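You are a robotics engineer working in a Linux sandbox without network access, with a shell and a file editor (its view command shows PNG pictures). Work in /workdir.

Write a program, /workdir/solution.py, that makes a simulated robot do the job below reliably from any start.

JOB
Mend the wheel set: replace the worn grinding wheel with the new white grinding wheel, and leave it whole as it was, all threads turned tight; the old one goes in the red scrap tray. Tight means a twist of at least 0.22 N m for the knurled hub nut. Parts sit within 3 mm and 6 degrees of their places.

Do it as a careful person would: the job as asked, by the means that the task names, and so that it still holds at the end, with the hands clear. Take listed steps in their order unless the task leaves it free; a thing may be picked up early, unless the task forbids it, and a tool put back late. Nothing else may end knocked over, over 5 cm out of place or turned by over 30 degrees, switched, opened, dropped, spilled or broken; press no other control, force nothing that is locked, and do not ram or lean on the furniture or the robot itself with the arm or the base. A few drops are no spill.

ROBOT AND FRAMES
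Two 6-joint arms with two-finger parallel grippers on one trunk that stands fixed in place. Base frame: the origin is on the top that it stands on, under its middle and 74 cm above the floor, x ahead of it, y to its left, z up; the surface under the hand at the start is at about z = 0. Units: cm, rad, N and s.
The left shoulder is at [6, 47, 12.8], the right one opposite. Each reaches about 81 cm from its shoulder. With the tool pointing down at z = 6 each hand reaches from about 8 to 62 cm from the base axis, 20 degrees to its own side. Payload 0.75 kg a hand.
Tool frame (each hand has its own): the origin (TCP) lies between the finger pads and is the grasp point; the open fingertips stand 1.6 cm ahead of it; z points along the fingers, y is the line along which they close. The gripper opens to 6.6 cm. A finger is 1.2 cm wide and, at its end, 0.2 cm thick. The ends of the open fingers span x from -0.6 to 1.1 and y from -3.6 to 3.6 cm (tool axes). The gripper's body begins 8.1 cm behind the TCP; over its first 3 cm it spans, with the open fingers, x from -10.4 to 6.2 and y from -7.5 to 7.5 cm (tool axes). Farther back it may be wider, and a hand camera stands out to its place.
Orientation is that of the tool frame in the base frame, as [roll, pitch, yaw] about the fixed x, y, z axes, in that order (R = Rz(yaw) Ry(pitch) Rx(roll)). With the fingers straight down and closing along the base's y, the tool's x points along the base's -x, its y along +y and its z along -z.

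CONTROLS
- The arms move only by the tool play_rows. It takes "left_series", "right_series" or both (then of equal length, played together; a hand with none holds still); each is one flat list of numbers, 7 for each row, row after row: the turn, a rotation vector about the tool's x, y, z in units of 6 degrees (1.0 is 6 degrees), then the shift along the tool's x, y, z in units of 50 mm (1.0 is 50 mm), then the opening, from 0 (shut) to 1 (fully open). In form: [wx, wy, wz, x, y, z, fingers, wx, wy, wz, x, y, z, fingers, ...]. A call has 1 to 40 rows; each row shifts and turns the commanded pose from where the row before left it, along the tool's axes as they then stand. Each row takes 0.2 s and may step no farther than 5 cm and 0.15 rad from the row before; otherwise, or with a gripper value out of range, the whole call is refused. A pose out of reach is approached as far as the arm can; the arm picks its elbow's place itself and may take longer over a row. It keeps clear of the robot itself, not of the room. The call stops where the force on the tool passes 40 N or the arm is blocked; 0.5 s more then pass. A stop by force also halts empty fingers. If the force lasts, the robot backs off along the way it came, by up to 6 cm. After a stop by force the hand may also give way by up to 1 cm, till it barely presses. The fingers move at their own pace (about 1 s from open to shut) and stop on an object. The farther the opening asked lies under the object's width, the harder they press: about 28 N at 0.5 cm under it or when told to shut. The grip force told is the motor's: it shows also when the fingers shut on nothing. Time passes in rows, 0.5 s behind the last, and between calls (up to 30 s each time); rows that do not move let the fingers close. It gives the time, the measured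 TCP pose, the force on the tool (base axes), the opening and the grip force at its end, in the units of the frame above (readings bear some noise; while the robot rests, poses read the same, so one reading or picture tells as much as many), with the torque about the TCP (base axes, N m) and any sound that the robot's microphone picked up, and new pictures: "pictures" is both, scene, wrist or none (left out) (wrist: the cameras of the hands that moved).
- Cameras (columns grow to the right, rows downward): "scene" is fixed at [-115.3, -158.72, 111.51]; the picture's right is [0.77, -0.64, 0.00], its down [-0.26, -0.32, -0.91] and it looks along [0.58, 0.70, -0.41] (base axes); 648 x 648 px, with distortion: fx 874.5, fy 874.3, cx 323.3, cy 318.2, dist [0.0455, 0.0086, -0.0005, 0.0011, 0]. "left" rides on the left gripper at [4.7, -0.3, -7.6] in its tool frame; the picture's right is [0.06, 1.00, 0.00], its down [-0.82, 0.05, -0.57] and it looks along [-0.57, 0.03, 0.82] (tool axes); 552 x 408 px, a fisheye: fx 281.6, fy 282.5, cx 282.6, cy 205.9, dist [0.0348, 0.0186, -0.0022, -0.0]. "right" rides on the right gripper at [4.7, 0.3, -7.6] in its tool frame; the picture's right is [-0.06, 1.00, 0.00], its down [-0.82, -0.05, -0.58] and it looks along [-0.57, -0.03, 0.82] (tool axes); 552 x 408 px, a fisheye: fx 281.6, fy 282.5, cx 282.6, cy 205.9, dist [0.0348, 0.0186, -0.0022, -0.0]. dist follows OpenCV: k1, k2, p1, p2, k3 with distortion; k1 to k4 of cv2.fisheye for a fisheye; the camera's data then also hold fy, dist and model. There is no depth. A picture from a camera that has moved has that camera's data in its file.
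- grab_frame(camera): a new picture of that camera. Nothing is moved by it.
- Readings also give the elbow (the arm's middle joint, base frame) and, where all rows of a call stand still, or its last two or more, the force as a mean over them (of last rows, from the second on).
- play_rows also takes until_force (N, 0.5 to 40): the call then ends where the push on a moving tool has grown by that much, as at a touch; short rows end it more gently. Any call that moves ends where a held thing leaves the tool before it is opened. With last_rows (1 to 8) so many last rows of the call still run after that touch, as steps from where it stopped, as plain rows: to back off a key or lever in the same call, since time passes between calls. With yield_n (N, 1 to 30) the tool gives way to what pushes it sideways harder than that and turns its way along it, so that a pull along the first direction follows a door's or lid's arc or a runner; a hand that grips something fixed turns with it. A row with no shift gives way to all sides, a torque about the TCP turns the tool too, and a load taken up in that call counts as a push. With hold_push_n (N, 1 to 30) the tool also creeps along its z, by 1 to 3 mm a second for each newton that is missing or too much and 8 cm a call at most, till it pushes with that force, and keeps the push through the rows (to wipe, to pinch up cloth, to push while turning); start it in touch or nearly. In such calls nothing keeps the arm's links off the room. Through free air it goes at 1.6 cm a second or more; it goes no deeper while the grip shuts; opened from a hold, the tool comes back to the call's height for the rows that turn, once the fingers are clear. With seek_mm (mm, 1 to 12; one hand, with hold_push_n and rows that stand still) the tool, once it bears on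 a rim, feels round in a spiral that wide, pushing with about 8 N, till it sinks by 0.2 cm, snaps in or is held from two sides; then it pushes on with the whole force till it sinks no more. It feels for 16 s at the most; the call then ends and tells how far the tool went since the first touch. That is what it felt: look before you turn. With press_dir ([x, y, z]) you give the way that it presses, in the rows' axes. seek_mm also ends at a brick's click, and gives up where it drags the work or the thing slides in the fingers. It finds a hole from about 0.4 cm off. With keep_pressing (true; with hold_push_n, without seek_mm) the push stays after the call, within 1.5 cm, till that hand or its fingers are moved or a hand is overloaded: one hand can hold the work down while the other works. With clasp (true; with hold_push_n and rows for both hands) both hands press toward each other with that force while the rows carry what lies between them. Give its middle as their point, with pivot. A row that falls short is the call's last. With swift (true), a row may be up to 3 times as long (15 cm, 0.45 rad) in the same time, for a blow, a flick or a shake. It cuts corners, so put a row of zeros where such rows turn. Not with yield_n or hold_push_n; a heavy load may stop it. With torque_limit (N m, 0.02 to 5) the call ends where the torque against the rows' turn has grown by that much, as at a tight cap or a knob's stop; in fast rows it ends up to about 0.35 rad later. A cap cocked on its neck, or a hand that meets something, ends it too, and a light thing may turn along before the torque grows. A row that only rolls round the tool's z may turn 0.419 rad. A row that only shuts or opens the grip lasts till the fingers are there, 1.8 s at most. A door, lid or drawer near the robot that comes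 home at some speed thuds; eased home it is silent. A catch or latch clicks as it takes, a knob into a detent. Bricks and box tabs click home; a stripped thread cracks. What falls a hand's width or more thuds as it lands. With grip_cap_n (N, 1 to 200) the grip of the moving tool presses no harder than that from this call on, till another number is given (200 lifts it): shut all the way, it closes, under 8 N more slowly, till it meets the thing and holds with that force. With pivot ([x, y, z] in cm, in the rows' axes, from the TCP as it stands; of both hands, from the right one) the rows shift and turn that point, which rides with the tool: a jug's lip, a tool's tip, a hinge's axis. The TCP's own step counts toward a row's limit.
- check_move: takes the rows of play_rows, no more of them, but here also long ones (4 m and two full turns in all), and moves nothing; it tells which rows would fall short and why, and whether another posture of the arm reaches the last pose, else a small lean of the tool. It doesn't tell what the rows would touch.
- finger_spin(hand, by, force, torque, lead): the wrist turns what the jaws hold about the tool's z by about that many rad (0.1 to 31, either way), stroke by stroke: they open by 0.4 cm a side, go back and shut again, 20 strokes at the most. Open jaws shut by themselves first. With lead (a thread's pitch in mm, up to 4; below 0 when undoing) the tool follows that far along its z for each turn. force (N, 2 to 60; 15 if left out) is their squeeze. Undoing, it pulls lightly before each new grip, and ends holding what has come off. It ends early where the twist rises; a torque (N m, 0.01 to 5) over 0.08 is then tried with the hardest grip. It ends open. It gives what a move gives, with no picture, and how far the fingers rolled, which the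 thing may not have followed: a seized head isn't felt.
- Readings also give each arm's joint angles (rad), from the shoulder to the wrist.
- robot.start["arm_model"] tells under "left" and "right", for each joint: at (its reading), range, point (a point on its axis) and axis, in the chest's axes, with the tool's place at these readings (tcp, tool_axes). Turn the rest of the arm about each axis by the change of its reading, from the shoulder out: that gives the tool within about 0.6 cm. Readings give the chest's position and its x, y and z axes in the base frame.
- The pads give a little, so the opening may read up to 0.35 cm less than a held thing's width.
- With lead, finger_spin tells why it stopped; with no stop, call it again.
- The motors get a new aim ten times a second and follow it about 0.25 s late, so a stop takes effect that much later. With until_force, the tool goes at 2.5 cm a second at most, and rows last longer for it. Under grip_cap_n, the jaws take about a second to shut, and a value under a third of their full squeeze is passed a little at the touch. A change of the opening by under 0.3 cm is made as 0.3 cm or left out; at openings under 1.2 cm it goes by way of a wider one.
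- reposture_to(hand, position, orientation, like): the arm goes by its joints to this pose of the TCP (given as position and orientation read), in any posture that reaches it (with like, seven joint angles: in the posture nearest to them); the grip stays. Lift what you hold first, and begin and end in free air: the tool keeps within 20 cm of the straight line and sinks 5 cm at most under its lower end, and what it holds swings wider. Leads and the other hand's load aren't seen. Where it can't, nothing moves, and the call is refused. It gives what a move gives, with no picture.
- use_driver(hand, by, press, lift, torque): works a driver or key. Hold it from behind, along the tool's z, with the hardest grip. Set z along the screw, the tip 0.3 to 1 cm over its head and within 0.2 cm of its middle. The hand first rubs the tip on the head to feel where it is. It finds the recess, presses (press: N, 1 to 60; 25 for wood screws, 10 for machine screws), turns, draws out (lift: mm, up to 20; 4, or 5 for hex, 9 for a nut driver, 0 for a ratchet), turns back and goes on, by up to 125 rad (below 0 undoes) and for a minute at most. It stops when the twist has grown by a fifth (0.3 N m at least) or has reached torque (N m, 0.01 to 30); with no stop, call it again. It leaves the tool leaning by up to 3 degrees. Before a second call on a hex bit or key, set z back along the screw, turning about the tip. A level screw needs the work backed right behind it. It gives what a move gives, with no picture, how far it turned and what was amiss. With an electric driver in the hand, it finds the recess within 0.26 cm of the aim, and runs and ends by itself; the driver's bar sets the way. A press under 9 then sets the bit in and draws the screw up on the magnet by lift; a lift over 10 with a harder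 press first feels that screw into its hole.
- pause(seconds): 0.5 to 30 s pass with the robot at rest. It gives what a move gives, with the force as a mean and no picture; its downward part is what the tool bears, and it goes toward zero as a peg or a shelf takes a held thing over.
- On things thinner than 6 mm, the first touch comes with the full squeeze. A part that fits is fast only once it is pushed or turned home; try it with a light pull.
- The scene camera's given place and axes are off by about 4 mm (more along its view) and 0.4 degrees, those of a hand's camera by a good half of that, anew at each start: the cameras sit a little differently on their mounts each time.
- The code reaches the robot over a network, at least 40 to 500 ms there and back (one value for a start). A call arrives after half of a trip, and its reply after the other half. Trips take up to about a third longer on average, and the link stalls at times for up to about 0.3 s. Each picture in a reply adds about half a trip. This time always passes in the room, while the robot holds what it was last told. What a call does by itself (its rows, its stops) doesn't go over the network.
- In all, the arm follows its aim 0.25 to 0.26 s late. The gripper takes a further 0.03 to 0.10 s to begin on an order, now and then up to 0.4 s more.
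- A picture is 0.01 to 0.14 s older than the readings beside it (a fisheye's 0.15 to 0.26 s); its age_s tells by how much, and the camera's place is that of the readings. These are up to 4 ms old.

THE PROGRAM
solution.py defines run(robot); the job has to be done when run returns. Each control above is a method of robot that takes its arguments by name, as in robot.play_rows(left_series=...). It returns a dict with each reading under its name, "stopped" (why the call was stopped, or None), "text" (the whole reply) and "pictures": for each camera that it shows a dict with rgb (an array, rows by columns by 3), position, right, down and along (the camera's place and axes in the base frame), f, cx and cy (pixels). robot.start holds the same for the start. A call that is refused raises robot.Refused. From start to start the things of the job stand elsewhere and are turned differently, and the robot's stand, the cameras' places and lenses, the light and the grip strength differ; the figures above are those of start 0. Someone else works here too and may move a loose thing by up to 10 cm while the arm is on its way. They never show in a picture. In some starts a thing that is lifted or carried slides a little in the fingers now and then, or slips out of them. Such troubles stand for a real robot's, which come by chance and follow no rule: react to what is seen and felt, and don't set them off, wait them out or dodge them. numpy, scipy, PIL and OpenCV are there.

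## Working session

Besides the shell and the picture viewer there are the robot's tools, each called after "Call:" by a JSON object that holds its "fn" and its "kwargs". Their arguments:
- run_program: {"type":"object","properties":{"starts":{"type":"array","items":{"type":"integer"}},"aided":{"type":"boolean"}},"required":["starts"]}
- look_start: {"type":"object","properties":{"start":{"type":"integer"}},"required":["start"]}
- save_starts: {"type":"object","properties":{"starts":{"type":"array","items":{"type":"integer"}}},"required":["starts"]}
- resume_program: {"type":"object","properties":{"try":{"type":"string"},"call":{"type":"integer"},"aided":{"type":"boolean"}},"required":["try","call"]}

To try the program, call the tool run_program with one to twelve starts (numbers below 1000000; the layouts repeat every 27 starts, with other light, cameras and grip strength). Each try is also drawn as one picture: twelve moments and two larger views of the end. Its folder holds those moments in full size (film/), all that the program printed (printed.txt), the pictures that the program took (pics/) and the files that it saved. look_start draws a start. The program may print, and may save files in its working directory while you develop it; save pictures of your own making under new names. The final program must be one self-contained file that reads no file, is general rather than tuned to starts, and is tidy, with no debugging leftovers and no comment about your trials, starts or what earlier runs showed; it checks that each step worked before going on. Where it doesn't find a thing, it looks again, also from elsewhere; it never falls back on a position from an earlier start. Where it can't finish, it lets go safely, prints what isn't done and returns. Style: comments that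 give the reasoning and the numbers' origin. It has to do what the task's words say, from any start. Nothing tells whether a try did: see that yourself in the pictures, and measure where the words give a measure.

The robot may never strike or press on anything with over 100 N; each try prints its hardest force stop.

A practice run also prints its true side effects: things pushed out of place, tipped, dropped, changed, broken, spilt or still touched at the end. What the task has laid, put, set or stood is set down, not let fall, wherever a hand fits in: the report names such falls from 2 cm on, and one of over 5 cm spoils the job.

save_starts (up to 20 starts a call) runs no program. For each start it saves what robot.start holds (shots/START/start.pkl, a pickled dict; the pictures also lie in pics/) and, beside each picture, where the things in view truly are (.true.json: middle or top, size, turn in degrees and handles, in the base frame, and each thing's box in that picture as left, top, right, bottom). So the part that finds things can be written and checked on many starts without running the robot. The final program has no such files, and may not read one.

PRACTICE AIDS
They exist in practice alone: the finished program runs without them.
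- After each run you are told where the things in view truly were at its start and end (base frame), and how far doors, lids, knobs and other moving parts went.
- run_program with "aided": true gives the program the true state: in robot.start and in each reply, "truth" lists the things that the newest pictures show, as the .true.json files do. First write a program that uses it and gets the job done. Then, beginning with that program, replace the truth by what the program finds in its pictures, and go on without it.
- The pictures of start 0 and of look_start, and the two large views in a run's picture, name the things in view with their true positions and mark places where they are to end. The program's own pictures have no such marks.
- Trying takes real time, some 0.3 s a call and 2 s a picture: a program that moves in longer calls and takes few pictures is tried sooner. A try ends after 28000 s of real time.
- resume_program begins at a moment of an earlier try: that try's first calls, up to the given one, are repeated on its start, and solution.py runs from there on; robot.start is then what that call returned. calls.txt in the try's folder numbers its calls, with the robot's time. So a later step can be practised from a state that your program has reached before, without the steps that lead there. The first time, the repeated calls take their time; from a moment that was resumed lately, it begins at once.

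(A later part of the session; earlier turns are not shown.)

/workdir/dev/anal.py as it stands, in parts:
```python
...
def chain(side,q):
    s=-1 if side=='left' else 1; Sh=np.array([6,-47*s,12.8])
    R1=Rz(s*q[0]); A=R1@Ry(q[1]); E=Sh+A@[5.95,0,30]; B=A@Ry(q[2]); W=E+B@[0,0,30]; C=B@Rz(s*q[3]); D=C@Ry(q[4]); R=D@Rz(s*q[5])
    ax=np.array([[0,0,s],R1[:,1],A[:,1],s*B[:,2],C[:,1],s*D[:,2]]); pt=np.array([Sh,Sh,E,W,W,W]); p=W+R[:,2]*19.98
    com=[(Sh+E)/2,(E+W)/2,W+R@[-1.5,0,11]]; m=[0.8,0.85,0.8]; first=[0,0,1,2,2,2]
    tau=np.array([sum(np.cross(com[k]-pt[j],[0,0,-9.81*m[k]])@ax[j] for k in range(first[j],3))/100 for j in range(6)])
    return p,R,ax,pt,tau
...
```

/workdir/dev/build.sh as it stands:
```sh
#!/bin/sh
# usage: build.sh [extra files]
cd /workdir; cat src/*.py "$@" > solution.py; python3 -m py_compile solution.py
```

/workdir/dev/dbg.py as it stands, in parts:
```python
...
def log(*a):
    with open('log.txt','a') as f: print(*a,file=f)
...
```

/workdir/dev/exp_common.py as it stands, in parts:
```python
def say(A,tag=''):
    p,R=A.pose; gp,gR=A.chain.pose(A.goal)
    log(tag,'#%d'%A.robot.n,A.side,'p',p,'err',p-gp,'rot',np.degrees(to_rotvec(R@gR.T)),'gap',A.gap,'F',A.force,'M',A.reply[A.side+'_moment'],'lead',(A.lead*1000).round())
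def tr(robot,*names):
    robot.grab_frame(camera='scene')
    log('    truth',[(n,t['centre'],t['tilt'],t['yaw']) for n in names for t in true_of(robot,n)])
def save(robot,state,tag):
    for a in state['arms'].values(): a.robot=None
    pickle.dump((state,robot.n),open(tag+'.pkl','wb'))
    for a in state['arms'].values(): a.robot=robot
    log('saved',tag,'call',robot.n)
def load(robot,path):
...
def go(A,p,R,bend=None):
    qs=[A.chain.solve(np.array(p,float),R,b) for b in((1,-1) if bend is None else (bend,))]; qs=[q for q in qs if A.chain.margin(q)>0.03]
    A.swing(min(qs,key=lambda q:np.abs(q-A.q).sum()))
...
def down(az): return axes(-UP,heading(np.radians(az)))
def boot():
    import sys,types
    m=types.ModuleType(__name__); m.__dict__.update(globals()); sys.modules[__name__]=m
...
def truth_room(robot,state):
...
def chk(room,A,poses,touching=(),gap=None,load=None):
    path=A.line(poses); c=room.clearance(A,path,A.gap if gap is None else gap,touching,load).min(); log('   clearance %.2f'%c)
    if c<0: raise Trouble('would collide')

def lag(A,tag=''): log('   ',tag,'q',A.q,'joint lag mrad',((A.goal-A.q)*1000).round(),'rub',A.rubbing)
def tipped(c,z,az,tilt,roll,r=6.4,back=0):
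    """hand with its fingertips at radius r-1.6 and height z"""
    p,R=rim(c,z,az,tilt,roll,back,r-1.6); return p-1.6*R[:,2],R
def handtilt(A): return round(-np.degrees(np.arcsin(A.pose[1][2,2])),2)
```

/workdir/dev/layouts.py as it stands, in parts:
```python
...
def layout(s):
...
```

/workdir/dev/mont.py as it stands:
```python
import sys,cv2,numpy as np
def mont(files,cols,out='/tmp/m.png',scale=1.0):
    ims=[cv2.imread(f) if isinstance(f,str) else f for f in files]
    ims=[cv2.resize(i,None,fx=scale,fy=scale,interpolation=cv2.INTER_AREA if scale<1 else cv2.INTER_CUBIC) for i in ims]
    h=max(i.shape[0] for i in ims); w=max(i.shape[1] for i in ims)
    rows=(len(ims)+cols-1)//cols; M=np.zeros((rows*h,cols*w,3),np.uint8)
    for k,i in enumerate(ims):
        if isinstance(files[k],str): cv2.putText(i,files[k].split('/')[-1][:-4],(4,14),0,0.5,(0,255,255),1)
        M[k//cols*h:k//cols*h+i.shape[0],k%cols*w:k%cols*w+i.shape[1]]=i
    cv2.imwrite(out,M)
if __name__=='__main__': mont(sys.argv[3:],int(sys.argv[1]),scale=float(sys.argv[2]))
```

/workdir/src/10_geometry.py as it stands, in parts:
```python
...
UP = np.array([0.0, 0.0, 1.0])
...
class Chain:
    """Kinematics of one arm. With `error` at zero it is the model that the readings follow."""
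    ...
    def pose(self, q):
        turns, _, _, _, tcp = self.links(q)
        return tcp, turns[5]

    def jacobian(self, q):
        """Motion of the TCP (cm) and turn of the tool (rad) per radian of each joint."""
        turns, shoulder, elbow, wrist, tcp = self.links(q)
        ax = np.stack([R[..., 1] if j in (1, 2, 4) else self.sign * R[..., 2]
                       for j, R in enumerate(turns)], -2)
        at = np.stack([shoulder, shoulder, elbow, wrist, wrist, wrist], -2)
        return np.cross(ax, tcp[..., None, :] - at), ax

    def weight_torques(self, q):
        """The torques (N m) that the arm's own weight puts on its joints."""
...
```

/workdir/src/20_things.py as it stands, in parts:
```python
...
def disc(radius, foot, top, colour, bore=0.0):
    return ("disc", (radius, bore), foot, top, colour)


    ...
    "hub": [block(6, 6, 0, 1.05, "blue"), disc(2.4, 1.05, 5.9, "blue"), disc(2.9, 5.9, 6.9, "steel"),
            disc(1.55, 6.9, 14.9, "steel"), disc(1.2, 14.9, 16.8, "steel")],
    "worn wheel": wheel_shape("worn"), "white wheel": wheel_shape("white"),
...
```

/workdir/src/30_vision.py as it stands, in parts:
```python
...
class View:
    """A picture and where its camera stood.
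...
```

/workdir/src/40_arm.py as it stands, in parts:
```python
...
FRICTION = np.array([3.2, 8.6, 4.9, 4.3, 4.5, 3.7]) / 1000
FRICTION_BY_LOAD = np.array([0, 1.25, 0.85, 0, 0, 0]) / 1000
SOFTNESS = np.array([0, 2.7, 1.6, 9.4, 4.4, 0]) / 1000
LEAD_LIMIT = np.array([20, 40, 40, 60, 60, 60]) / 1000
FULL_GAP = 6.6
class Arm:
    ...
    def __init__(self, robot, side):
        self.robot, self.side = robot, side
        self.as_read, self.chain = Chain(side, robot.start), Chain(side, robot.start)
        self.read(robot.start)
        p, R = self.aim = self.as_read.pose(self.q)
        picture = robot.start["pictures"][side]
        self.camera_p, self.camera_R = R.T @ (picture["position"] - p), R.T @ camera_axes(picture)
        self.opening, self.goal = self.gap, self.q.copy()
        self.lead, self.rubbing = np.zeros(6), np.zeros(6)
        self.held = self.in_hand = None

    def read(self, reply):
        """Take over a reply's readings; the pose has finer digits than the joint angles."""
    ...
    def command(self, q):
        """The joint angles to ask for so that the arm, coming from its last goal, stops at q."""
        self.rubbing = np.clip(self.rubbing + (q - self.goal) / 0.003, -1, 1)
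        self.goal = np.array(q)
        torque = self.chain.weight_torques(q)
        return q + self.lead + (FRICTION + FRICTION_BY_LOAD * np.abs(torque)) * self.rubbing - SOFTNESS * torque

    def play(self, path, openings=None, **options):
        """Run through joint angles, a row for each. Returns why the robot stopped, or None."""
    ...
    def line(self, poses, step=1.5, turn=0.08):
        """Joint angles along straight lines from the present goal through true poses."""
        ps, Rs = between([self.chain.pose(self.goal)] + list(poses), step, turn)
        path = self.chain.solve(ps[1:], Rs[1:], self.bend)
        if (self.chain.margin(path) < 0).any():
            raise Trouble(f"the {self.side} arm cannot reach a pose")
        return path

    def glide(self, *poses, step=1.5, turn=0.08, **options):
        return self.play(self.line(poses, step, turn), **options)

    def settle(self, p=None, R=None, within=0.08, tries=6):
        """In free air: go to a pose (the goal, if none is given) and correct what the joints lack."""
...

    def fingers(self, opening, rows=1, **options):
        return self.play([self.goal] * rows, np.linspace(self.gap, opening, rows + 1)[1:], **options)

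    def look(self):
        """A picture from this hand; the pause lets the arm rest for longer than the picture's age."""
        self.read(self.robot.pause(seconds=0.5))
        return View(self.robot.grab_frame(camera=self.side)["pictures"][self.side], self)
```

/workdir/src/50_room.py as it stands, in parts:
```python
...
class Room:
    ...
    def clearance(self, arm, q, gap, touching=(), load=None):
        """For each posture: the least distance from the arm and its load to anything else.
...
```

```bash
cd /workdir; cut -c1-330 runs/016_start2/log.txt; python3 dev/mont.py 2 1 $(ls runs/016_start2/pics/*t.png | tail -4)
```

```text
shut #191 left p [18.48 13.98 11.34] err [-0.08  0.1  -0.01] rot [ 0.04  0.24 -0.14] gap 1.29 F [ 1.3 -1.2 -0.3] M [-0.09, -0.02, -0.05] lead [-0. -3.  4. -4.  0. -0.]
lift 11.4 tilt -2.53 #192 left p [18.44 14.02 11.18] err [-0.12  0.14 -0.14] rot [ 0.49  0.18 -0.1 ] gap 1.29 F [-2.6 -1.3  6.3] M [0.49, -0.11, 0.05] lead [-0. -3.  4. -4.  0. -0.]
     q [ 0.75  0.29  2.67  2.19  1.52 -1.43] joint lag mrad [ 3.  3. -6.  5.  6. -2.] rub [-0.6   1.   -0.42  1.    1.   -1.  ]
    truth [('pink wheel', [18.0, 7.5, 11.5], 2, -90.0)]
lift 11.7 tilt -4.54 #194 left p [18.45 13.98 11.07] err [-0.1   0.11 -0.47] rot [ 1.01  0.51 -0.29] gap 1.29 F [-2.6  3.4  2.5] M [0.63, -0.05, -0.04] lead [-0. -3.  4. -4.  0. -0.]
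     q [ 0.75  0.33  2.66  2.19  1.58 -1.46] joint lag mrad [ 4. -6. -3. 10. 10. -4.] rub [ 0.33  1.   -1.    1.    1.   -1.  ]
    truth [('pink wheel', [18.0, 7.5, 11.6], 4, -90.0)]
lift 12.3 tilt -4.14 #196 left p [18.48 13.96 11.27] err [-0.08  0.09 -0.88] rot [ 1.45  0.97 -0.45] gap 1.29 F [  3.    5.2 -18. ] M [0.36, -0.04, -0.08] lead [-0. -3.  4. -4.  0. -0.]
     q [ 0.75  0.32  2.66  2.19  1.56 -1.43] joint lag mrad [  6. -20.   0.  15.  10.  -5.] rub [ 0.33 -1.   -0.04  0.92 -1.    1.  ]
    truth [('pink wheel', [18.0, 7.5, 11.8], 4, -90.0)]
lift 13.2 tilt -4.51 #198 left p [18.38 13.99 12.35] err [-0.17  0.12 -0.7 ] rot [1.05 0.66 0.12] gap 1.29 F [  5.6  -5.7 -16.2] M [0.14, 0.01, -0.08] lead [-0. -3.  4. -4.  0. -0.]
     q [ 0.76  0.26  2.67  2.2   1.54 -1.41] joint lag mrad [ -2. -15.  -9.  -3.   3.   6.] rub [ 0.32 -1.    1.    0.54 -1.    1.  ]
    truth [('pink wheel', [18.0, 7.5, 12.9], 4, -90.0)]
lift 14.5 tilt -3.92 #200 left p [18.37 14.04 13.48] err [-0.18  0.17 -0.87] rot [ 1.68  1.06 -0.1 ] gap 1.32 F [  3.9  -2.4 -16. ] M [0.11, -0.01, 0.15] lead [-0. -3.  4. -4.  0. -0.]
     q [ 0.75  0.2   2.68  2.19  1.49 -1.35] joint lag mrad [  2. -12.  -9.   6.  13.  -5.] rub [ 0.31 -1.    1.   -0.57 -1.    1.  ]
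    truth [('pink wheel', [18.0, 7.5, 13.7], 2, -90.0)]
lift 16 tilt -4.03 #202 left p [18.35 14.05 15.05] err [-0.2   0.18 -0.79] rot [ 1.58  1.16 -0.09] gap 1.32 F [  2.5  -1.1 -15.1] M [0.09, -0.03, -0.05] lead [-0. -3.  4. -4.  0. -0.]
     q [ 0.75  0.12  2.68  2.19  1.45 -1.28] joint lag mrad [  1.  -8. -11.   6.  13.  -8.] rub [ 0.3  -1.    0.54 -1.   -1.    1.  ]
    truth [('pink wheel', [17.8, 7.5, 15.4], 3, -90.0)]
lift 18 tilt -4.21 #204 left p [18.14 13.94 17.08] err [-0.42  0.07 -0.77] rot [ 1.36  0.59 -0.87] gap 1.32 F [ -1.6   0.7 -12.4] M [0.06, -0.04, -0.01] lead [-0. -3.  4. -4.  0. -0.]
     q [ 0.76  0.03  2.67  2.16  1.39 -1.21] joint lag mrad [ -2. -11.  -7.  17.   6.  -3.] rub [ 0.29 -1.   -1.   -1.   -1.    1.  ]
    truth [('pink wheel', [17.7, 7.5, 17.4], 2, -90.0)]
lift 19.5 tilt -4.14 #206 left p [18.29 13.98 18.55] err [-0.27  0.11 -0.79] rot [ 1.43  0.72 -0.48] gap 1.32 F [ -1.2   1.  -14. ] M [0.01, 0.0, -0.05] lead [-0. -3.  4. -4.  0. -0.]
     q [ 0.75 -0.04  2.66  2.15  1.34 -1.14] joint lag mrad [ 1. -9. -9. 14.  8. -5.] rub [ 0.28 -1.   -1.   -1.   -1.    1.  ]
    truth [('pink wheel', [17.9, 7.5, 18.9], 2, -90.0)]
settled -5.55 #208 left p [18.56 13.86 19.31] err [-0.   -0.01 -0.04] rot [-0.04  0.13 -0.04] gap 1.32 F [  0.5   2.5 -12.7] M [0.5, -0.1, -0.01] lead [  1. -12.  -3.   7.   4.  -4.]
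    truth [('pink wheel', [18.2, 7.4, 19.8], 3, -90.0)]
later -6.17 #214 left p [18.62 13.76 19.8 ] err [ 0.06 -0.11  0.46] rot [-0.71 -0.49 -0.12] gap 1.32 F [ 1.5 -1.9 -8.5] M [0.46, -0.07, 0.11] lead [  1. -12.  -3.   7.   4.  -4.]
    truth [('pink wheel', [18.2, 7.3, 20.3], 4, -90.0)]
saved lifted call 219
```

View /tmp/m.png

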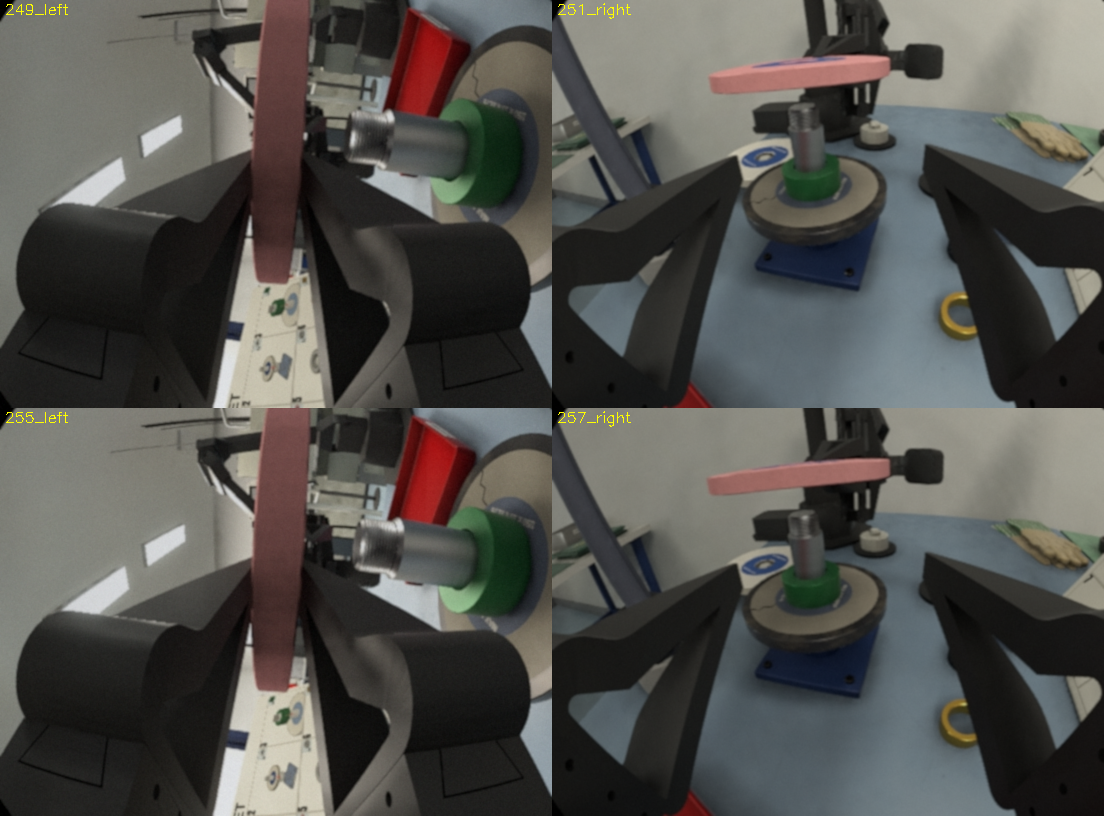

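```bash
cd /workdir; python3 - <<'E'
import cv2,numpy as np
a=cv2.imread('runs/016_start2/pics/249_left.png')[60:250,330:552]; b=cv2.imread('runs/016_start2/pics/251_right.png')[85:295,170:350]
a=cv2.resize(a,None,fx=4,fy=4,interpolation=cv2.INTER_CUBIC); b=cv2.resize(b,None,fx=760/210,fy=760/210,interpolation=cv2.INTER_CUBIC)
cv2.imwrite('/tmp/m.png',np.hstack([a,b[:760]]))
E
```

```text
(no output)
```

View /tmp/m.png

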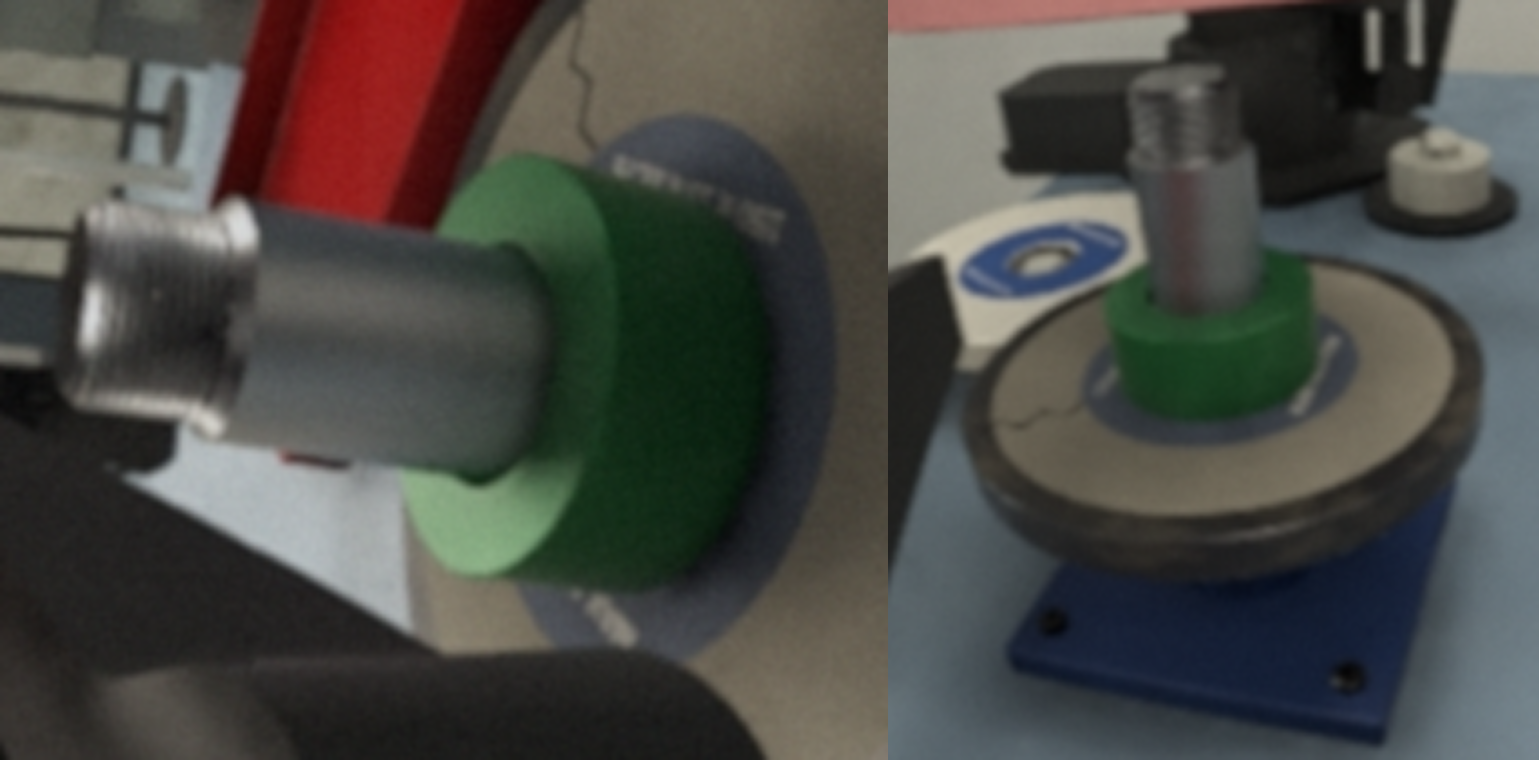

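```bash
cd /workdir; cat > /tmp/t.py <<'E'
import sys; sys.path.insert(0,'/workdir/dev'); exec(open('/workdir/src/10_geometry.py').read()); from layouts import layout
ch=Chain('left',layout(2)['start'])
for q in ([0.75,-0.04,2.66,2.15,1.34,-1.14],[0.75,.12,2.68,2.19,1.45,-1.28]):
    q=np.array(q); p,R=ch.pose(q); s,a=ch.jacobian(q); F=np.array([0,0,-5.]); print((s@F+a@np.cross(R[:,2]*6.4,F))/100, ch.weight_torques(q))
E
python3 /tmp/t.py
```

```text
[ 0.00000000e+00  1.74437352e+00  1.50709549e+00 -5.35431911e-01
 -1.19557359e+00  5.10407945e-17] [ 0.          3.82769787  2.65159644 -0.31857996 -0.71136175  0.        ]
[ 0.00000000e+00  1.74669879e+00  1.27176991e+00 -3.57194028e-01
 -1.26463720e+00  6.21448557e-17] [ 0.00000000e+00  4.27822892e+00  1.93652844e+00 -2.12529093e-01
 -7.52454338e-01  1.38777878e-17]
```

```bash
cd /workdir; python3 - <<'E'
s=open('src/40_arm.py').read()
s=s.replace('''LEAD_LIMIT =''','''SOFTNESS_TO_LOAD = np.array([0, 4.6, 4.3, 22, 8, 87]) / 1000  # the motors make up for part of the own weight only
LEAD_LIMIT =''')
s=s.replace('''        torque = self.chain.weight_torques(q)
        return q + self.lead + (FRICTION + FRICTION_BY_LOAD * np.abs(torque)) * self.rubbing - SOFTNESS * torque
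''','''        own, (shift, turn) = self.chain.weight_torques(q), self.chain.jacobian(q)
        load = -self.weight / 100 * (shift + np.cross(turn, self.chain.pose(q)[1] @ self.weight_at))[:, 2]
        friction = FRICTION + FRICTION_BY_LOAD * np.abs(own + load)
        return q + self.lead + friction * self.rubbing - SOFTNESS * own - SOFTNESS_TO_LOAD * load
''')
s=s.replace("        self.held = self.in_hand = None\n","        self.weight, self.weight_at = 0.0, np.zeros(3)\n        self.held = self.in_hand = None\n")
s=s.replace('''    def fingers(self, opening, rows=1, **options):
''','''    def fingers(self, opening, rows=1, **options):
        self.rubbing = np.zeros(6)
''')
a=s.index('    def look(self)')
s=s[:a]+'''    def rest(self):
        """Take the lead for the friction off: a joint that stands with it creeps on by that much."""
        self.rubbing = np.zeros(6)
        return self.play([self.goal] * 2)

    def look(self):
        """A picture from this hand, taken when the arm has rested for longer than the picture's age."""
        self.rest()
        return View(self.robot.grab_frame(camera=self.side)["pictures"][self.side], self)
'''
open('src/40_arm.py','w').write(s)
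s=open('src/20_things.py').read()
s=s.replace('disc(1.55, 6.9, 14.9, "steel"), disc(1.2, 14.9, 16.8, "steel")','disc(1.52, 6.9, 14.9, "steel"), disc(1.3, 14.9, 16.8, "steel")')
open('src/20_things.py','w').write(s)
s=open('dev/exp_common.py').read()
s=s.replace("    for a in state['arms'].values(): a.robot=robot\n    return robot,state","    for a in state['arms'].values():\n        a.robot=robot; a.__dict__.setdefault('weight',0.); a.__dict__.setdefault('weight_at',np.zeros(3))\n    return robot,state")
open('dev/exp_common.py','w').write(s)
E
cat > dev/exp6.py <<'E'
def run(robot):
    boot(); robot,state=load(robot,'/workdir/runs/016_start2/lifted.pkl'); A=state['arms']['left']; B=state['arms']['right']; S=state['S']
    room,T=truth_room(robot,state)
    A.lead*=0; A.weight=5; A.weight_at=np.array([0,0,6.5])
    A.glide(tipped(S,18.5,85,-2,1),step=.3,turn=.02); say(A,'ff'); lag(A); A.settle(); say(A,'settled'); tr(robot,'pink wheel')
    for off in([.25,0,0],[0,.3,0]):
      for z in(18.5,17,16,15.2,14.4,13.4,12.4):
        r=A.glide(tipped(S+off,z,85,-2,1),step=.25,turn=.02); say(A,'down %s tilt %s'%(z,handtilt(A))); tr(robot,'pink wheel')
        if r or A.pose[0][2]>z+.8: break
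      r=A.glide(tipped(S,18.5,85,-2,1),step=.3); say(A,'up tilt %s'%(handtilt(A))); tr(robot,'pink wheel')
      if r: return
    c=T['rest1'].p if T['rest1'].p[0]>30 else [t.p for t in T.values() if t.name=='rest' and t.p[0]>30][0]; log('rest',c)
    way=[tipped(S,19.5,85,-2,1),tipped(c,17,80,14,1),tipped(c,8,80,14,1)]
    chk(room,A,way,[T['pink wheel'],T['hub']]); A.glide(*way,step=1.2,turn=.05); say(A,'over rest'); lag(A); A.settle(); say(A); tr(robot,'pink wheel')
    B.look(); save(robot,state,'over')
    for z,w in((6.9,5),(6.3,4),(5.9,2.5)):
        A.weight=w; A.glide(tipped(c,z,80,14,1),step=.2); say(A,'down %s tilt %s'%(z,handtilt(A))); tr(robot,'pink wheel')
    B.look()
    for g in(2,3,4.5,6.6):
        A.fingers(g,2); A.weight=1; say(A,'open'); tr(robot,'pink wheel')
    B.look(); A.weight=0
    A.glide(tipped(c,5.9,80,14,1,back=4.5),step=.5); say(A,'back'); tr(robot,'pink wheel'); B.look()
    A.glide(tipped(c,18,80,14,1,back=4.5),step=2)
    save(robot,state,'parked')
E
dev/build.sh dev/dbg.py dev/exp_common.py dev/exp6.py
```

```text
(no output)
```

Call:
{"fn": "resume_program", "kwargs": {"try": "016_start2", "call": 219, "aided": true}}

```text
start 2: the program ran to its end; ended at 416 s after 62 calls; force stops 0; side effects: none; picture: runs/017_start2/film.png
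truly, at the start (base frame, cm): white grinding wheel middle [4.1, 20.4, 4.1], turned -30.0 degrees; green wheel spacer middle [18.0, 7.5, 9.5], turned -90.0 degrees; pink grinding wheel middle [18.0, 7.5, 11.4], turned -90.0 degrees; steel flange middle [18.0, 7.5, 12.8], turned -90.0 degrees; brass thrust collar middle [18.0, 7.5, 14.4], turned -90.0 degrees; knurled hub nut middle [18.0, 7.5, 16.2], turned -90.0 degrees; worn grinding wheel middle [18.0, 7.5, 7.6], turned -90.0 degrees; scrap top [16.5, -24.3, 0.4], turned -109.0 degrees; wheel rest middle [33.0, 23.5, 2.3], turned -90.0 degrees; red scrap tray middle [16.5, -24.3, 1.5], turned -109.0 degrees; leaflet middle [56.8, -1.5, 13.3], turned -91.0 degrees; wheel rest middle [19.0, 38.5, 2.3], turned -90.0 degrees; wheel rest middle [4.1, 20.4, 2.3], turned -55.0 degrees
truly, at the end (base frame, cm): white grinding wheel middle [4.1, 20.4, 4.1], turned -30.0 degrees; green wheel spacer middle [18.0, 7.5, 9.5], turned -90.0 degrees; pink grinding wheel middle [33.3, 23.8, 4.1], turned -94.0 degrees; steel flange middle [42.1, 14.0, 0.8], turned -90.0 degrees; brass thrust collar middle [34.2, 0.0, 0.8], turned -90.0 degrees; knurled hub nut middle [35.1, 9.1, 1.0], turned 22.0 degrees; worn grinding wheel middle [18.0, 7.5, 7.6], turned -90.0 degrees; scrap top [16.5, -24.3, 0.4], turned -109.0 degrees; wheel rest middle [33.0, 23.5, 2.3], turned -90.0 degrees; wheel rest middle [19.0, 38.5, 2.3], turned -90.0 degrees; red scrap tray middle [16.5, -24.3, 1.5], turned -109.0 degrees; leaflet middle [56.8, -1.5, 13.3], turned -91.0 degrees; work gloves middle [58.3, 50.3, 1.3], turned -78.0 degrees; wheel rest middle [4.1, 20.4, 2.3], turned -55.0 degrees; safety goggles middle [58.0, -36.5, 3.7], turned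 -110.0 degrees
```

```bash
cd /workdir; cut -c1-200 runs/017_start2/log.txt; python3 dev/mont.py 2 1 $(ls runs/017_start2/pics/*t.png | tail -4)
```

```text
ff #221 left p [18.76 13.69 18.74] err [ 0.2  -0.18  0.29] rot [-0.52 -0.05  0.14] gap 1.32 F [  2.1  -2.8 -13.3] M [0.11, 0.01, -0.05] lead [ 0. -0. -0.  0.  0. -0.]
     q [ 0.75 -0.07  2.64  2.14  1.29 -1.12] joint lag mrad [-1. -2.  9. -6. -2. -2.] rub [-0.54 -1.   -1.   -1.   -1.    1.  ]
settled #223 left p [18.62 13.91 18.41] err [ 0.06  0.04 -0.04] rot [0.12 0.11 0.26] gap 1.32 F [-0.9  2.3 -9.2] M [0.5, -0.05, 0.02] lead [-0.  0.  0. -6.  3. -2.]
    truth [('pink wheel', [18.3, 7.4, 18.5], 0, -89.0)]
down 18.5 tilt -2.28 #225 left p [18.68 13.89 18.44] err [-0.13  0.02 -0.  ] rot [-0.27  0.13 -0.25] gap 1.32 F [-7.   3.5 -1.2] M [0.5, -0.03, 0.15] lead [-0.  0.  0. -6.  3. -2.]
    truth [('pink wheel', [18.3, 7.3, 18.4], 1, -90.0)]
down 17 tilt -2.58 #227 left p [18.95 13.84 17.14] err [ 0.14 -0.04  0.2 ] rot [-0.58 -0.02  0.34] gap 1.32 F [ 0.9 -1.9  3.8] M [0.51, 0.01, 0.01] lead [-0.  0.  0. -6.  3. -2.]
    truth [('pink wheel', [18.6, 7.3, 17.3], 1, -89.0)]
down 16 tilt -4.0 #229 left p [18.94 13.88 16.88] err [0.13 0.   0.94] rot [-2.01 -0.03  0.24] gap 1.29 F [0.5 1.1 7.6] M [-0.01, 0.16, -0.06] lead [-0.  0.  0. -6.  3. -2.]
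    truth [('pink wheel', [18.6, 7.4, 17.3], 4, -89.0)]
up tilt -2.22 #231 left p [18.54 13.78 18.54] err [-0.02 -0.09  0.1 ] rot [-0.22  0.01 -0.36] gap 1.29 F [  0.5   0.9 -14.8] M [0.07, -0.01, -0.05] lead [-0.  0.  0. -6.  3. -2.]
    truth [('pink wheel', [18.1, 7.3, 18.8], 2, -90.0)]
down 18.5 tilt -2.5 #233 left p [18.57 14.18 18.64] err [0.02 0.   0.2 ] rot [-0.49  0.15 -0.04] gap 1.29 F [ 4.2 -7.  -8.4] M [0.55, 0.03, 0.21] lead [-0.  0.  0. -6.  3. -2.]
    truth [('pink wheel', [18.2, 7.7, 18.9], 2, -90.0)]
down 17 tilt -2.05 #235 left p [18.65 14.15 16.99] err [ 0.09 -0.02  0.05] rot [-0.06 -0.14  0.04] gap 1.29 F [ 1.8 -2.   1.9] M [0.59, -0.05, 0.06] lead [-0.  0.  0. -6.  3. -2.]
    truth [('pink wheel', [18.3, 7.7, 17.2], 2, -89.0)]
down 16 tilt -1.97 #237 left p [18.65 14.16 16.05] err [ 0.1  -0.01  0.11] rot [ 0.02 -0.12  0.07] gap 1.29 F [-0.2 -1.1  1. ] M [0.62, -0.08, 0.05] lead [-0.  0.  0. -6.  3. -2.]
    truth [('pink wheel', [18.3, 7.7, 16.2], 2, -89.0)]
down 15.2 tilt -2.2 #239 left p [18.62 14.21 15.23] err [0.07 0.03 0.09] rot [-0.2   0.08  0.14] gap 1.29 F [-0.6 -1.1  2.3] M [0.52, -0.05, -0.06] lead [-0.  0.  0. -6.  3. -2.]
    truth [('pink wheel', [18.3, 7.7, 15.5], 2, -89.0)]
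down 14.4 tilt -3.1 #241 left p [18.47 14.15 14.93] err [-0.09 -0.02  0.58] rot [-1.1   0.01 -0.13] gap 1.29 F [-1.  -1.4  6.7] M [0.04, 0.1, -0.16] lead [-0.  0.  0. -6.  3. -2.]
    truth [('pink wheel', [18.1, 7.7, 15.3], 3, -90.0)]
down 13.4 tilt -2.77 #243 left p [18.5  14.11 13.74] err [-0.06 -0.07  0.4 ] rot [-0.78 -0.08  0.09] gap 1.29 F [-0.1 -2.4  0.3] M [0.1, 0.06, -0.03] lead [-0.  0.  0. -6.  3. -2.]
    truth [('pink wheel', [18.0, 7.5, 13.9], 2, -90.0)]
down 12.4 tilt -2.97 #245 left p [18.47 14.1  12.78] err [-0.09 -0.08  0.43] rot [-0.96  0.18 -0.02] gap 1.29 F [-4.2 -9.6  5.6] M [0.26, 0.01, 0.14] lead [-0.  0.  0. -6.  3. -2.]
    truth [('pink wheel', [18.0, 7.5, 13.1], 3, -90.0)]
up tilt -2.08 #247 left p [18.38 13.72 18.39] err [-0.17 -0.16 -0.05] rot [-0.07  0.13 -0.36] gap 1.29 F [  0.4   1.4 -14.4] M [0.08, -0.01, -0.05] lead [-0.  0.  0. -6.  3. -2.]
    truth [('pink wheel', [17.9, 7.2, 18.6], 2, -90.0)]
rest [33.  23.5  0. ]
   clearance 3.13
over rest #249 left p [34.03 29.67  8.42] err [-0.07 -0.08  0.03] rot [0.04 0.14 0.06] gap 1.29 F [ 2.3  0.2 -0.7] M [0.17, 0.05, -0.18] lead [-0.  0.  0. -6.  3. -2.]
     q [-0.04  0.36  2.23  1.22  1.49 -1.04] joint lag mrad [-2.  3. -3. -2.  2. -3.] rub [-1.  1.  1.  1. -1. -1.]
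 #255 left p [34.16 29.8   8.32] err [ 0.06  0.05 -0.07] rot [0.01 0.4  0.18] gap 1.29 F [-2.9  0.4 -8.3] M [0.32, -0.09, -0.01] lead [-1. -1. -3. -8.  2.  0.]
    truth [('pink wheel', [33.2, 23.5, 6.7], 14, -95.0)]
saved over call 258
down 6.9 tilt 14.25 #259 left p [34.31 29.82  7.51] err [0.21 0.06 0.22] rot [ 0.19 -0.39  0.18] gap 1.29 F [-2.1  0.7 -2.4] M [0.15, 0.05, -0.18] lead [-1. -1. -3. -8.  2.  0.]
    truth [('pink wheel', [33.3, 23.5, 5.8], 15, -95.0)]
down 6.3 tilt 14.3 #261 left p [34.3  29.81  6.8 ] err [0.2  0.06 0.11] rot [ 0.24 -0.37  0.18] gap 1.29 F [-2.3  0.5 -0.5] M [0.16, 0.06, -0.2] lead [-1. -1. -3. -8.  2.  0.]
    truth [('pink wheel', [33.3, 23.5, 5.1], 15, -95.0)]
down 5.9 tilt 14.22 #263 left p [34.3  29.81  6.44] err [0.2  0.05 0.15] rot [ 0.12 -0.6   0.17] gap 1.29 F [-5.5 -0.8  3.5] M [0.07, -0.05, 0.1] lead [-1. -1. -3. -8.  2.  0.]
    truth [('pink wheel', [33.3, 23.5, 4.8], 14, -95.0)]
open #267 left p [34.25 29.8   6.4 ] err [0.14 0.05 0.11] rot [-0.04 -0.34 -0.04] gap 2.05 F [ 5.   0.2 -4. ] M [-0.04, 0.0, -0.02] lead [-1. -1. -3. -8.  2.  0.]
    truth [('pink wheel', [33.3, 23.6, 4.7], 12, -95.0)]
open #269 left p [34.16 29.82  6.36] err [0.05 0.06 0.07] rot [ 0.13 -0.08 -0.15] gap 3.04 F [ 1.9 -0.5 -3.2] M [-0.04, 0.02, 0.04] lead [-1. -1. -3. -8.  2.  0.]
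    truth [('pink wheel', [33.3, 23.6, 4.5], 8, -94.0)]
open #271 left p [34.14 29.82  6.36] err [0.04 0.06 0.07] rot [ 0.13 -0.08 -0.16] gap 4.49 F [ 1.  -1.3 -1.9] M [0.08, 0.01, 0.12] lead [-1. -1. -3. -8.  2.  0.]
    truth [('pink wheel', [33.3, 23.7, 4.3], 4, -94.0)]
open #273 left p [34.13 29.82  6.37] err [0.03 0.06 0.09] rot [ 0.05 -0.05 -0.16] gap 6.6 F [ 1.5 -0.5 -2.2] M [0.18, -0.05, 0.09] lead [-1. -1. -3. -8.  2.  0.]
    truth [('pink wheel', [33.3, 23.8, 4.1], 0, -94.0)]
back #277 left p [34.63 34.27  6.34] err [-0.26  0.08  0.05] rot [ 0.2   0.1  -0.36] gap 6.6 F [-7.4 -2.8  3.2] M [0.15, -0.12, 0.12] lead [-1. -1. -3. -8.  2.  0.]
    truth [('pink wheel', [33.3, 23.8, 4.1], 0, -94.0)]
saved parked call 281
```

View /tmp/m.png

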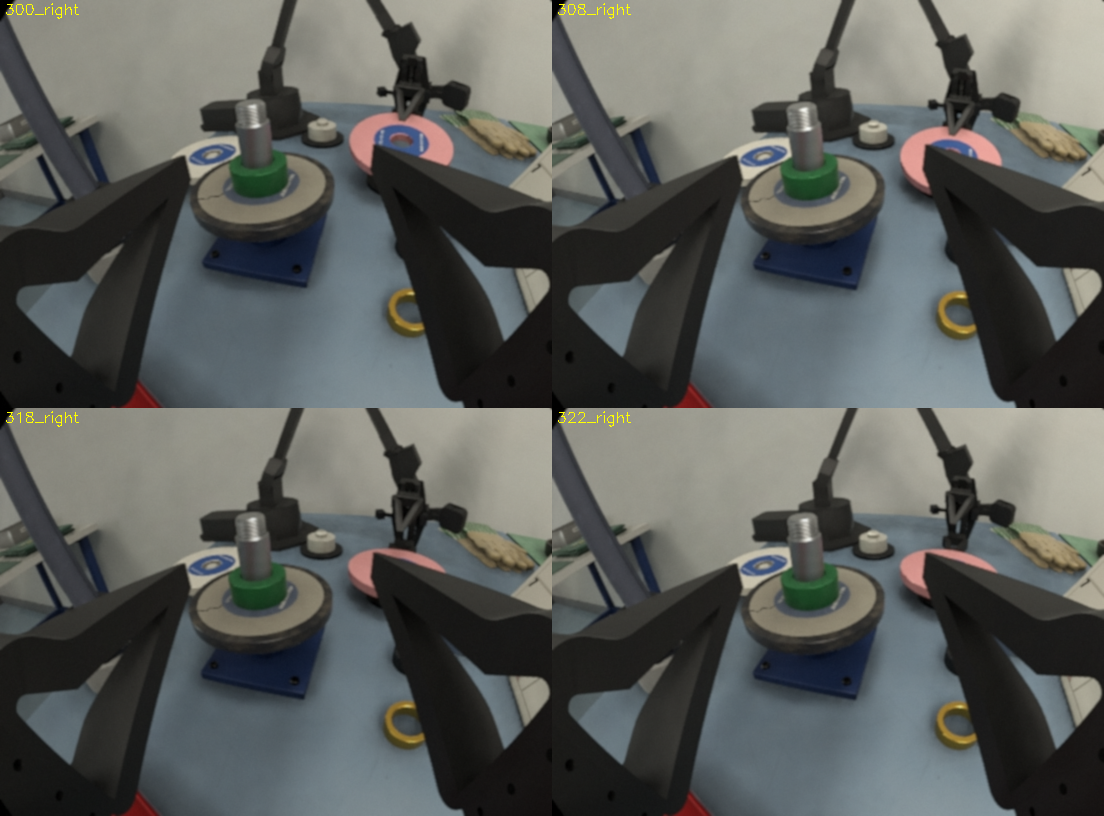

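```bash
cd /workdir; cat > dev/exp7.py <<'E'
def run(robot):
    boot(); robot,state=load(robot,'/workdir/runs/017_start2/parked.pkl'); A=state['arms']['left']; B=state['arms']['right']; S=state['S']
    room,T=truth_room(robot,state); A.lead*=0
    go(B,[30,-30,25],down(180),1)
    go(A,S+UP*21.5,down(180),1); A.settle(S+UP*10.9,down(180)); say(A,'at spacer'); A.look(); A.fingers(0); say(A,'shut')
    A.glide((S+UP*21.5,down(180)),step=.7); say(A,'lifted'); tr(robot,'spacer'); A.look()
    dst=np.array([43,5.,0]); way=[(S+[7,0,21],down(180)),(dst+UP*14,down(90)),(dst+UP*2.6,down(90))]; chk(room,A,way,[T['spacer'],T['hub']],6.6)
    A.glide(*way,step=2); A.fingers(6.6); A.glide(way[1],step=3); tr(robot,'spacer'); T['spacer'].p=dst
    go(A,[25,35,30],down(180),1)
    az=-90; go(B,*tipped(S,20,az,3,1,5.8,4)); B.fingers(3.2); chk(room,B,[tipped(S,7.7,az,3,1,5.8,4),tipped(S,7.55,az,3,1,5.8)],[T['worn wheel']])
    B.glide(tipped(S,9,az,3,1,5.8,4)); B.settle(*tipped(S,7.7,az,3,1,5.8,4)); say(B,'before'); B.look()
    B.settle(*tipped(S,7.55,az,2.5,1,5.8)); say(B,'in'); B.look(); save(robot,state,'worn')
    B.fingers(0); say(B,'shut'); tr(robot,'worn wheel'); B.weight_at=np.array([0,0,5.8])
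    for z,t,w in((7.9,1.5,3),(8.3,.5,5),(9.5,-1,5),(11,-1.5,5),(14,-1.5,5),(19,-1.5,5)):
        B.weight=w; r=B.glide(tipped(S,z,az,t,1,5.8),step=.3,turn=.02); say(B,'lift %s tilt %s'%(z,handtilt(B))); tr(robot,'worn wheel')
        if r: return
    c=T['tray'].p; az=20; log(c,B.q)
    best=[]
    for az in range(-180,180,15):
        way=[tipped(S+[0,-8,0],20,-90,5,1,5.8),tipped(c,16,az,28,1,5.8),tipped(c,7,az,28,1,5.8),tipped(c,4.8,az,42,1,5.8)]
        try: best.append((room.clearance(B,B.line(way),6.6,[T['tray'],T['worn wheel'],T['hub']]).min(),az))
        except Trouble: pass
    log(best); az=max(best)[1]
    B.glide(tipped(S+[0,-8,0],20,-90,5,1,5.8),tipped(c,16,az,28,1,5.8),tipped(c,8,az,28,1,5.8),step=1.2,turn=.05); say(B,'over'); tr(robot,'worn wheel')
    for z,w in((7,5),(6.6,3)):
        B.weight=w; B.glide(tipped(c,z,az,28,1,5.8),step=.2); say(B,'down'); tr(robot,'worn wheel')
    B.fingers(6.6,6); B.weight=2; say(B,'open'); tr(robot,'worn wheel'); B.look()
    B.glide(tipped(c,4.8,az,42,1,5.8,-.8),step=.4,turn=.04); say(B,'tilted'); tr(robot,'worn wheel'); B.look(); B.weight=0
    for b in(0,1,2,3):
        B.glide(tipped(c,4.9+.2*b,az,42,1,5.8,b),step=.3); say(B,'back'); tr(robot,'worn wheel')
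    B.glide(tipped(c,16,az,42,1,5.8,4)); B.look(); tr(robot,'worn wheel','tray')
    save(robot,state,'scrapped')
E
dev/build.sh dev/dbg.py dev/exp_common.py dev/exp7.py
```

```text
(no output)
```

Call:
{"fn": "resume_program", "kwargs": {"try": "017_start2", "call": 281, "aided": true}}

```text
start 2: the program ran to its end; ended at 534 s after 81 calls; force stops 0; side effects: none; picture: runs/018_start2/film.png
truly, at the start (base frame, cm): white grinding wheel middle [4.1, 20.4, 4.1], turned -30.0 degrees; green wheel spacer middle [18.0, 7.5, 9.5], turned -90.0 degrees; pink grinding wheel middle [18.0, 7.5, 11.4], turned -90.0 degrees; steel flange middle [18.0, 7.5, 12.8], turned -90.0 degrees; brass thrust collar middle [18.0, 7.5, 14.4], turned -90.0 degrees; knurled hub nut middle [18.0, 7.5, 16.2], turned -90.0 degrees; worn grinding wheel middle [18.0, 7.5, 7.6], turned -90.0 degrees; scrap top [16.5, -24.3, 0.4], turned -109.0 degrees; wheel rest middle [33.0, 23.5, 2.3], turned -90.0 degrees; red scrap tray middle [16.5, -24.3, 1.5], turned -109.0 degrees; leaflet middle [56.8, -1.5, 13.3], turned -91.0 degrees; wheel rest middle [19.0, 38.5, 2.3], turned -90.0 degrees; wheel rest middle [4.1, 20.4, 2.3], turned -55.0 degrees
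truly, at the end (base frame, cm): white grinding wheel middle [4.1, 20.4, 4.1], turned -30.0 degrees; green wheel spacer middle [43.1, 5.2, 1.3], turned -180.0 degrees; pink grinding wheel middle [33.3, 23.8, 4.1], turned -94.0 degrees; steel flange middle [42.1, 14.0, 0.8], turned -90.0 degrees; brass thrust collar middle [34.2, 0.0, 0.8], turned -90.0 degrees; knurled hub nut middle [35.1, 9.1, 1.0], turned 22.0 degrees; worn grinding wheel middle [16.8, -25.0, 1.1], turned -76.0 degrees; scrap top [16.5, -24.3, 0.4], turned -109.0 degrees; red scrap tray middle [16.5, -24.3, 1.5], turned -109.0 degrees; wheel rest middle [19.0, 38.5, 2.3], turned -90.0 degrees; wheel rest middle [33.0, 23.5, 2.3], turned -90.0 degrees; wheel rest middle [4.1, 20.4, 2.3], turned -55.0 degrees; safety goggles middle [58.0, -36.5, 3.7], turned -110.0 degrees
```

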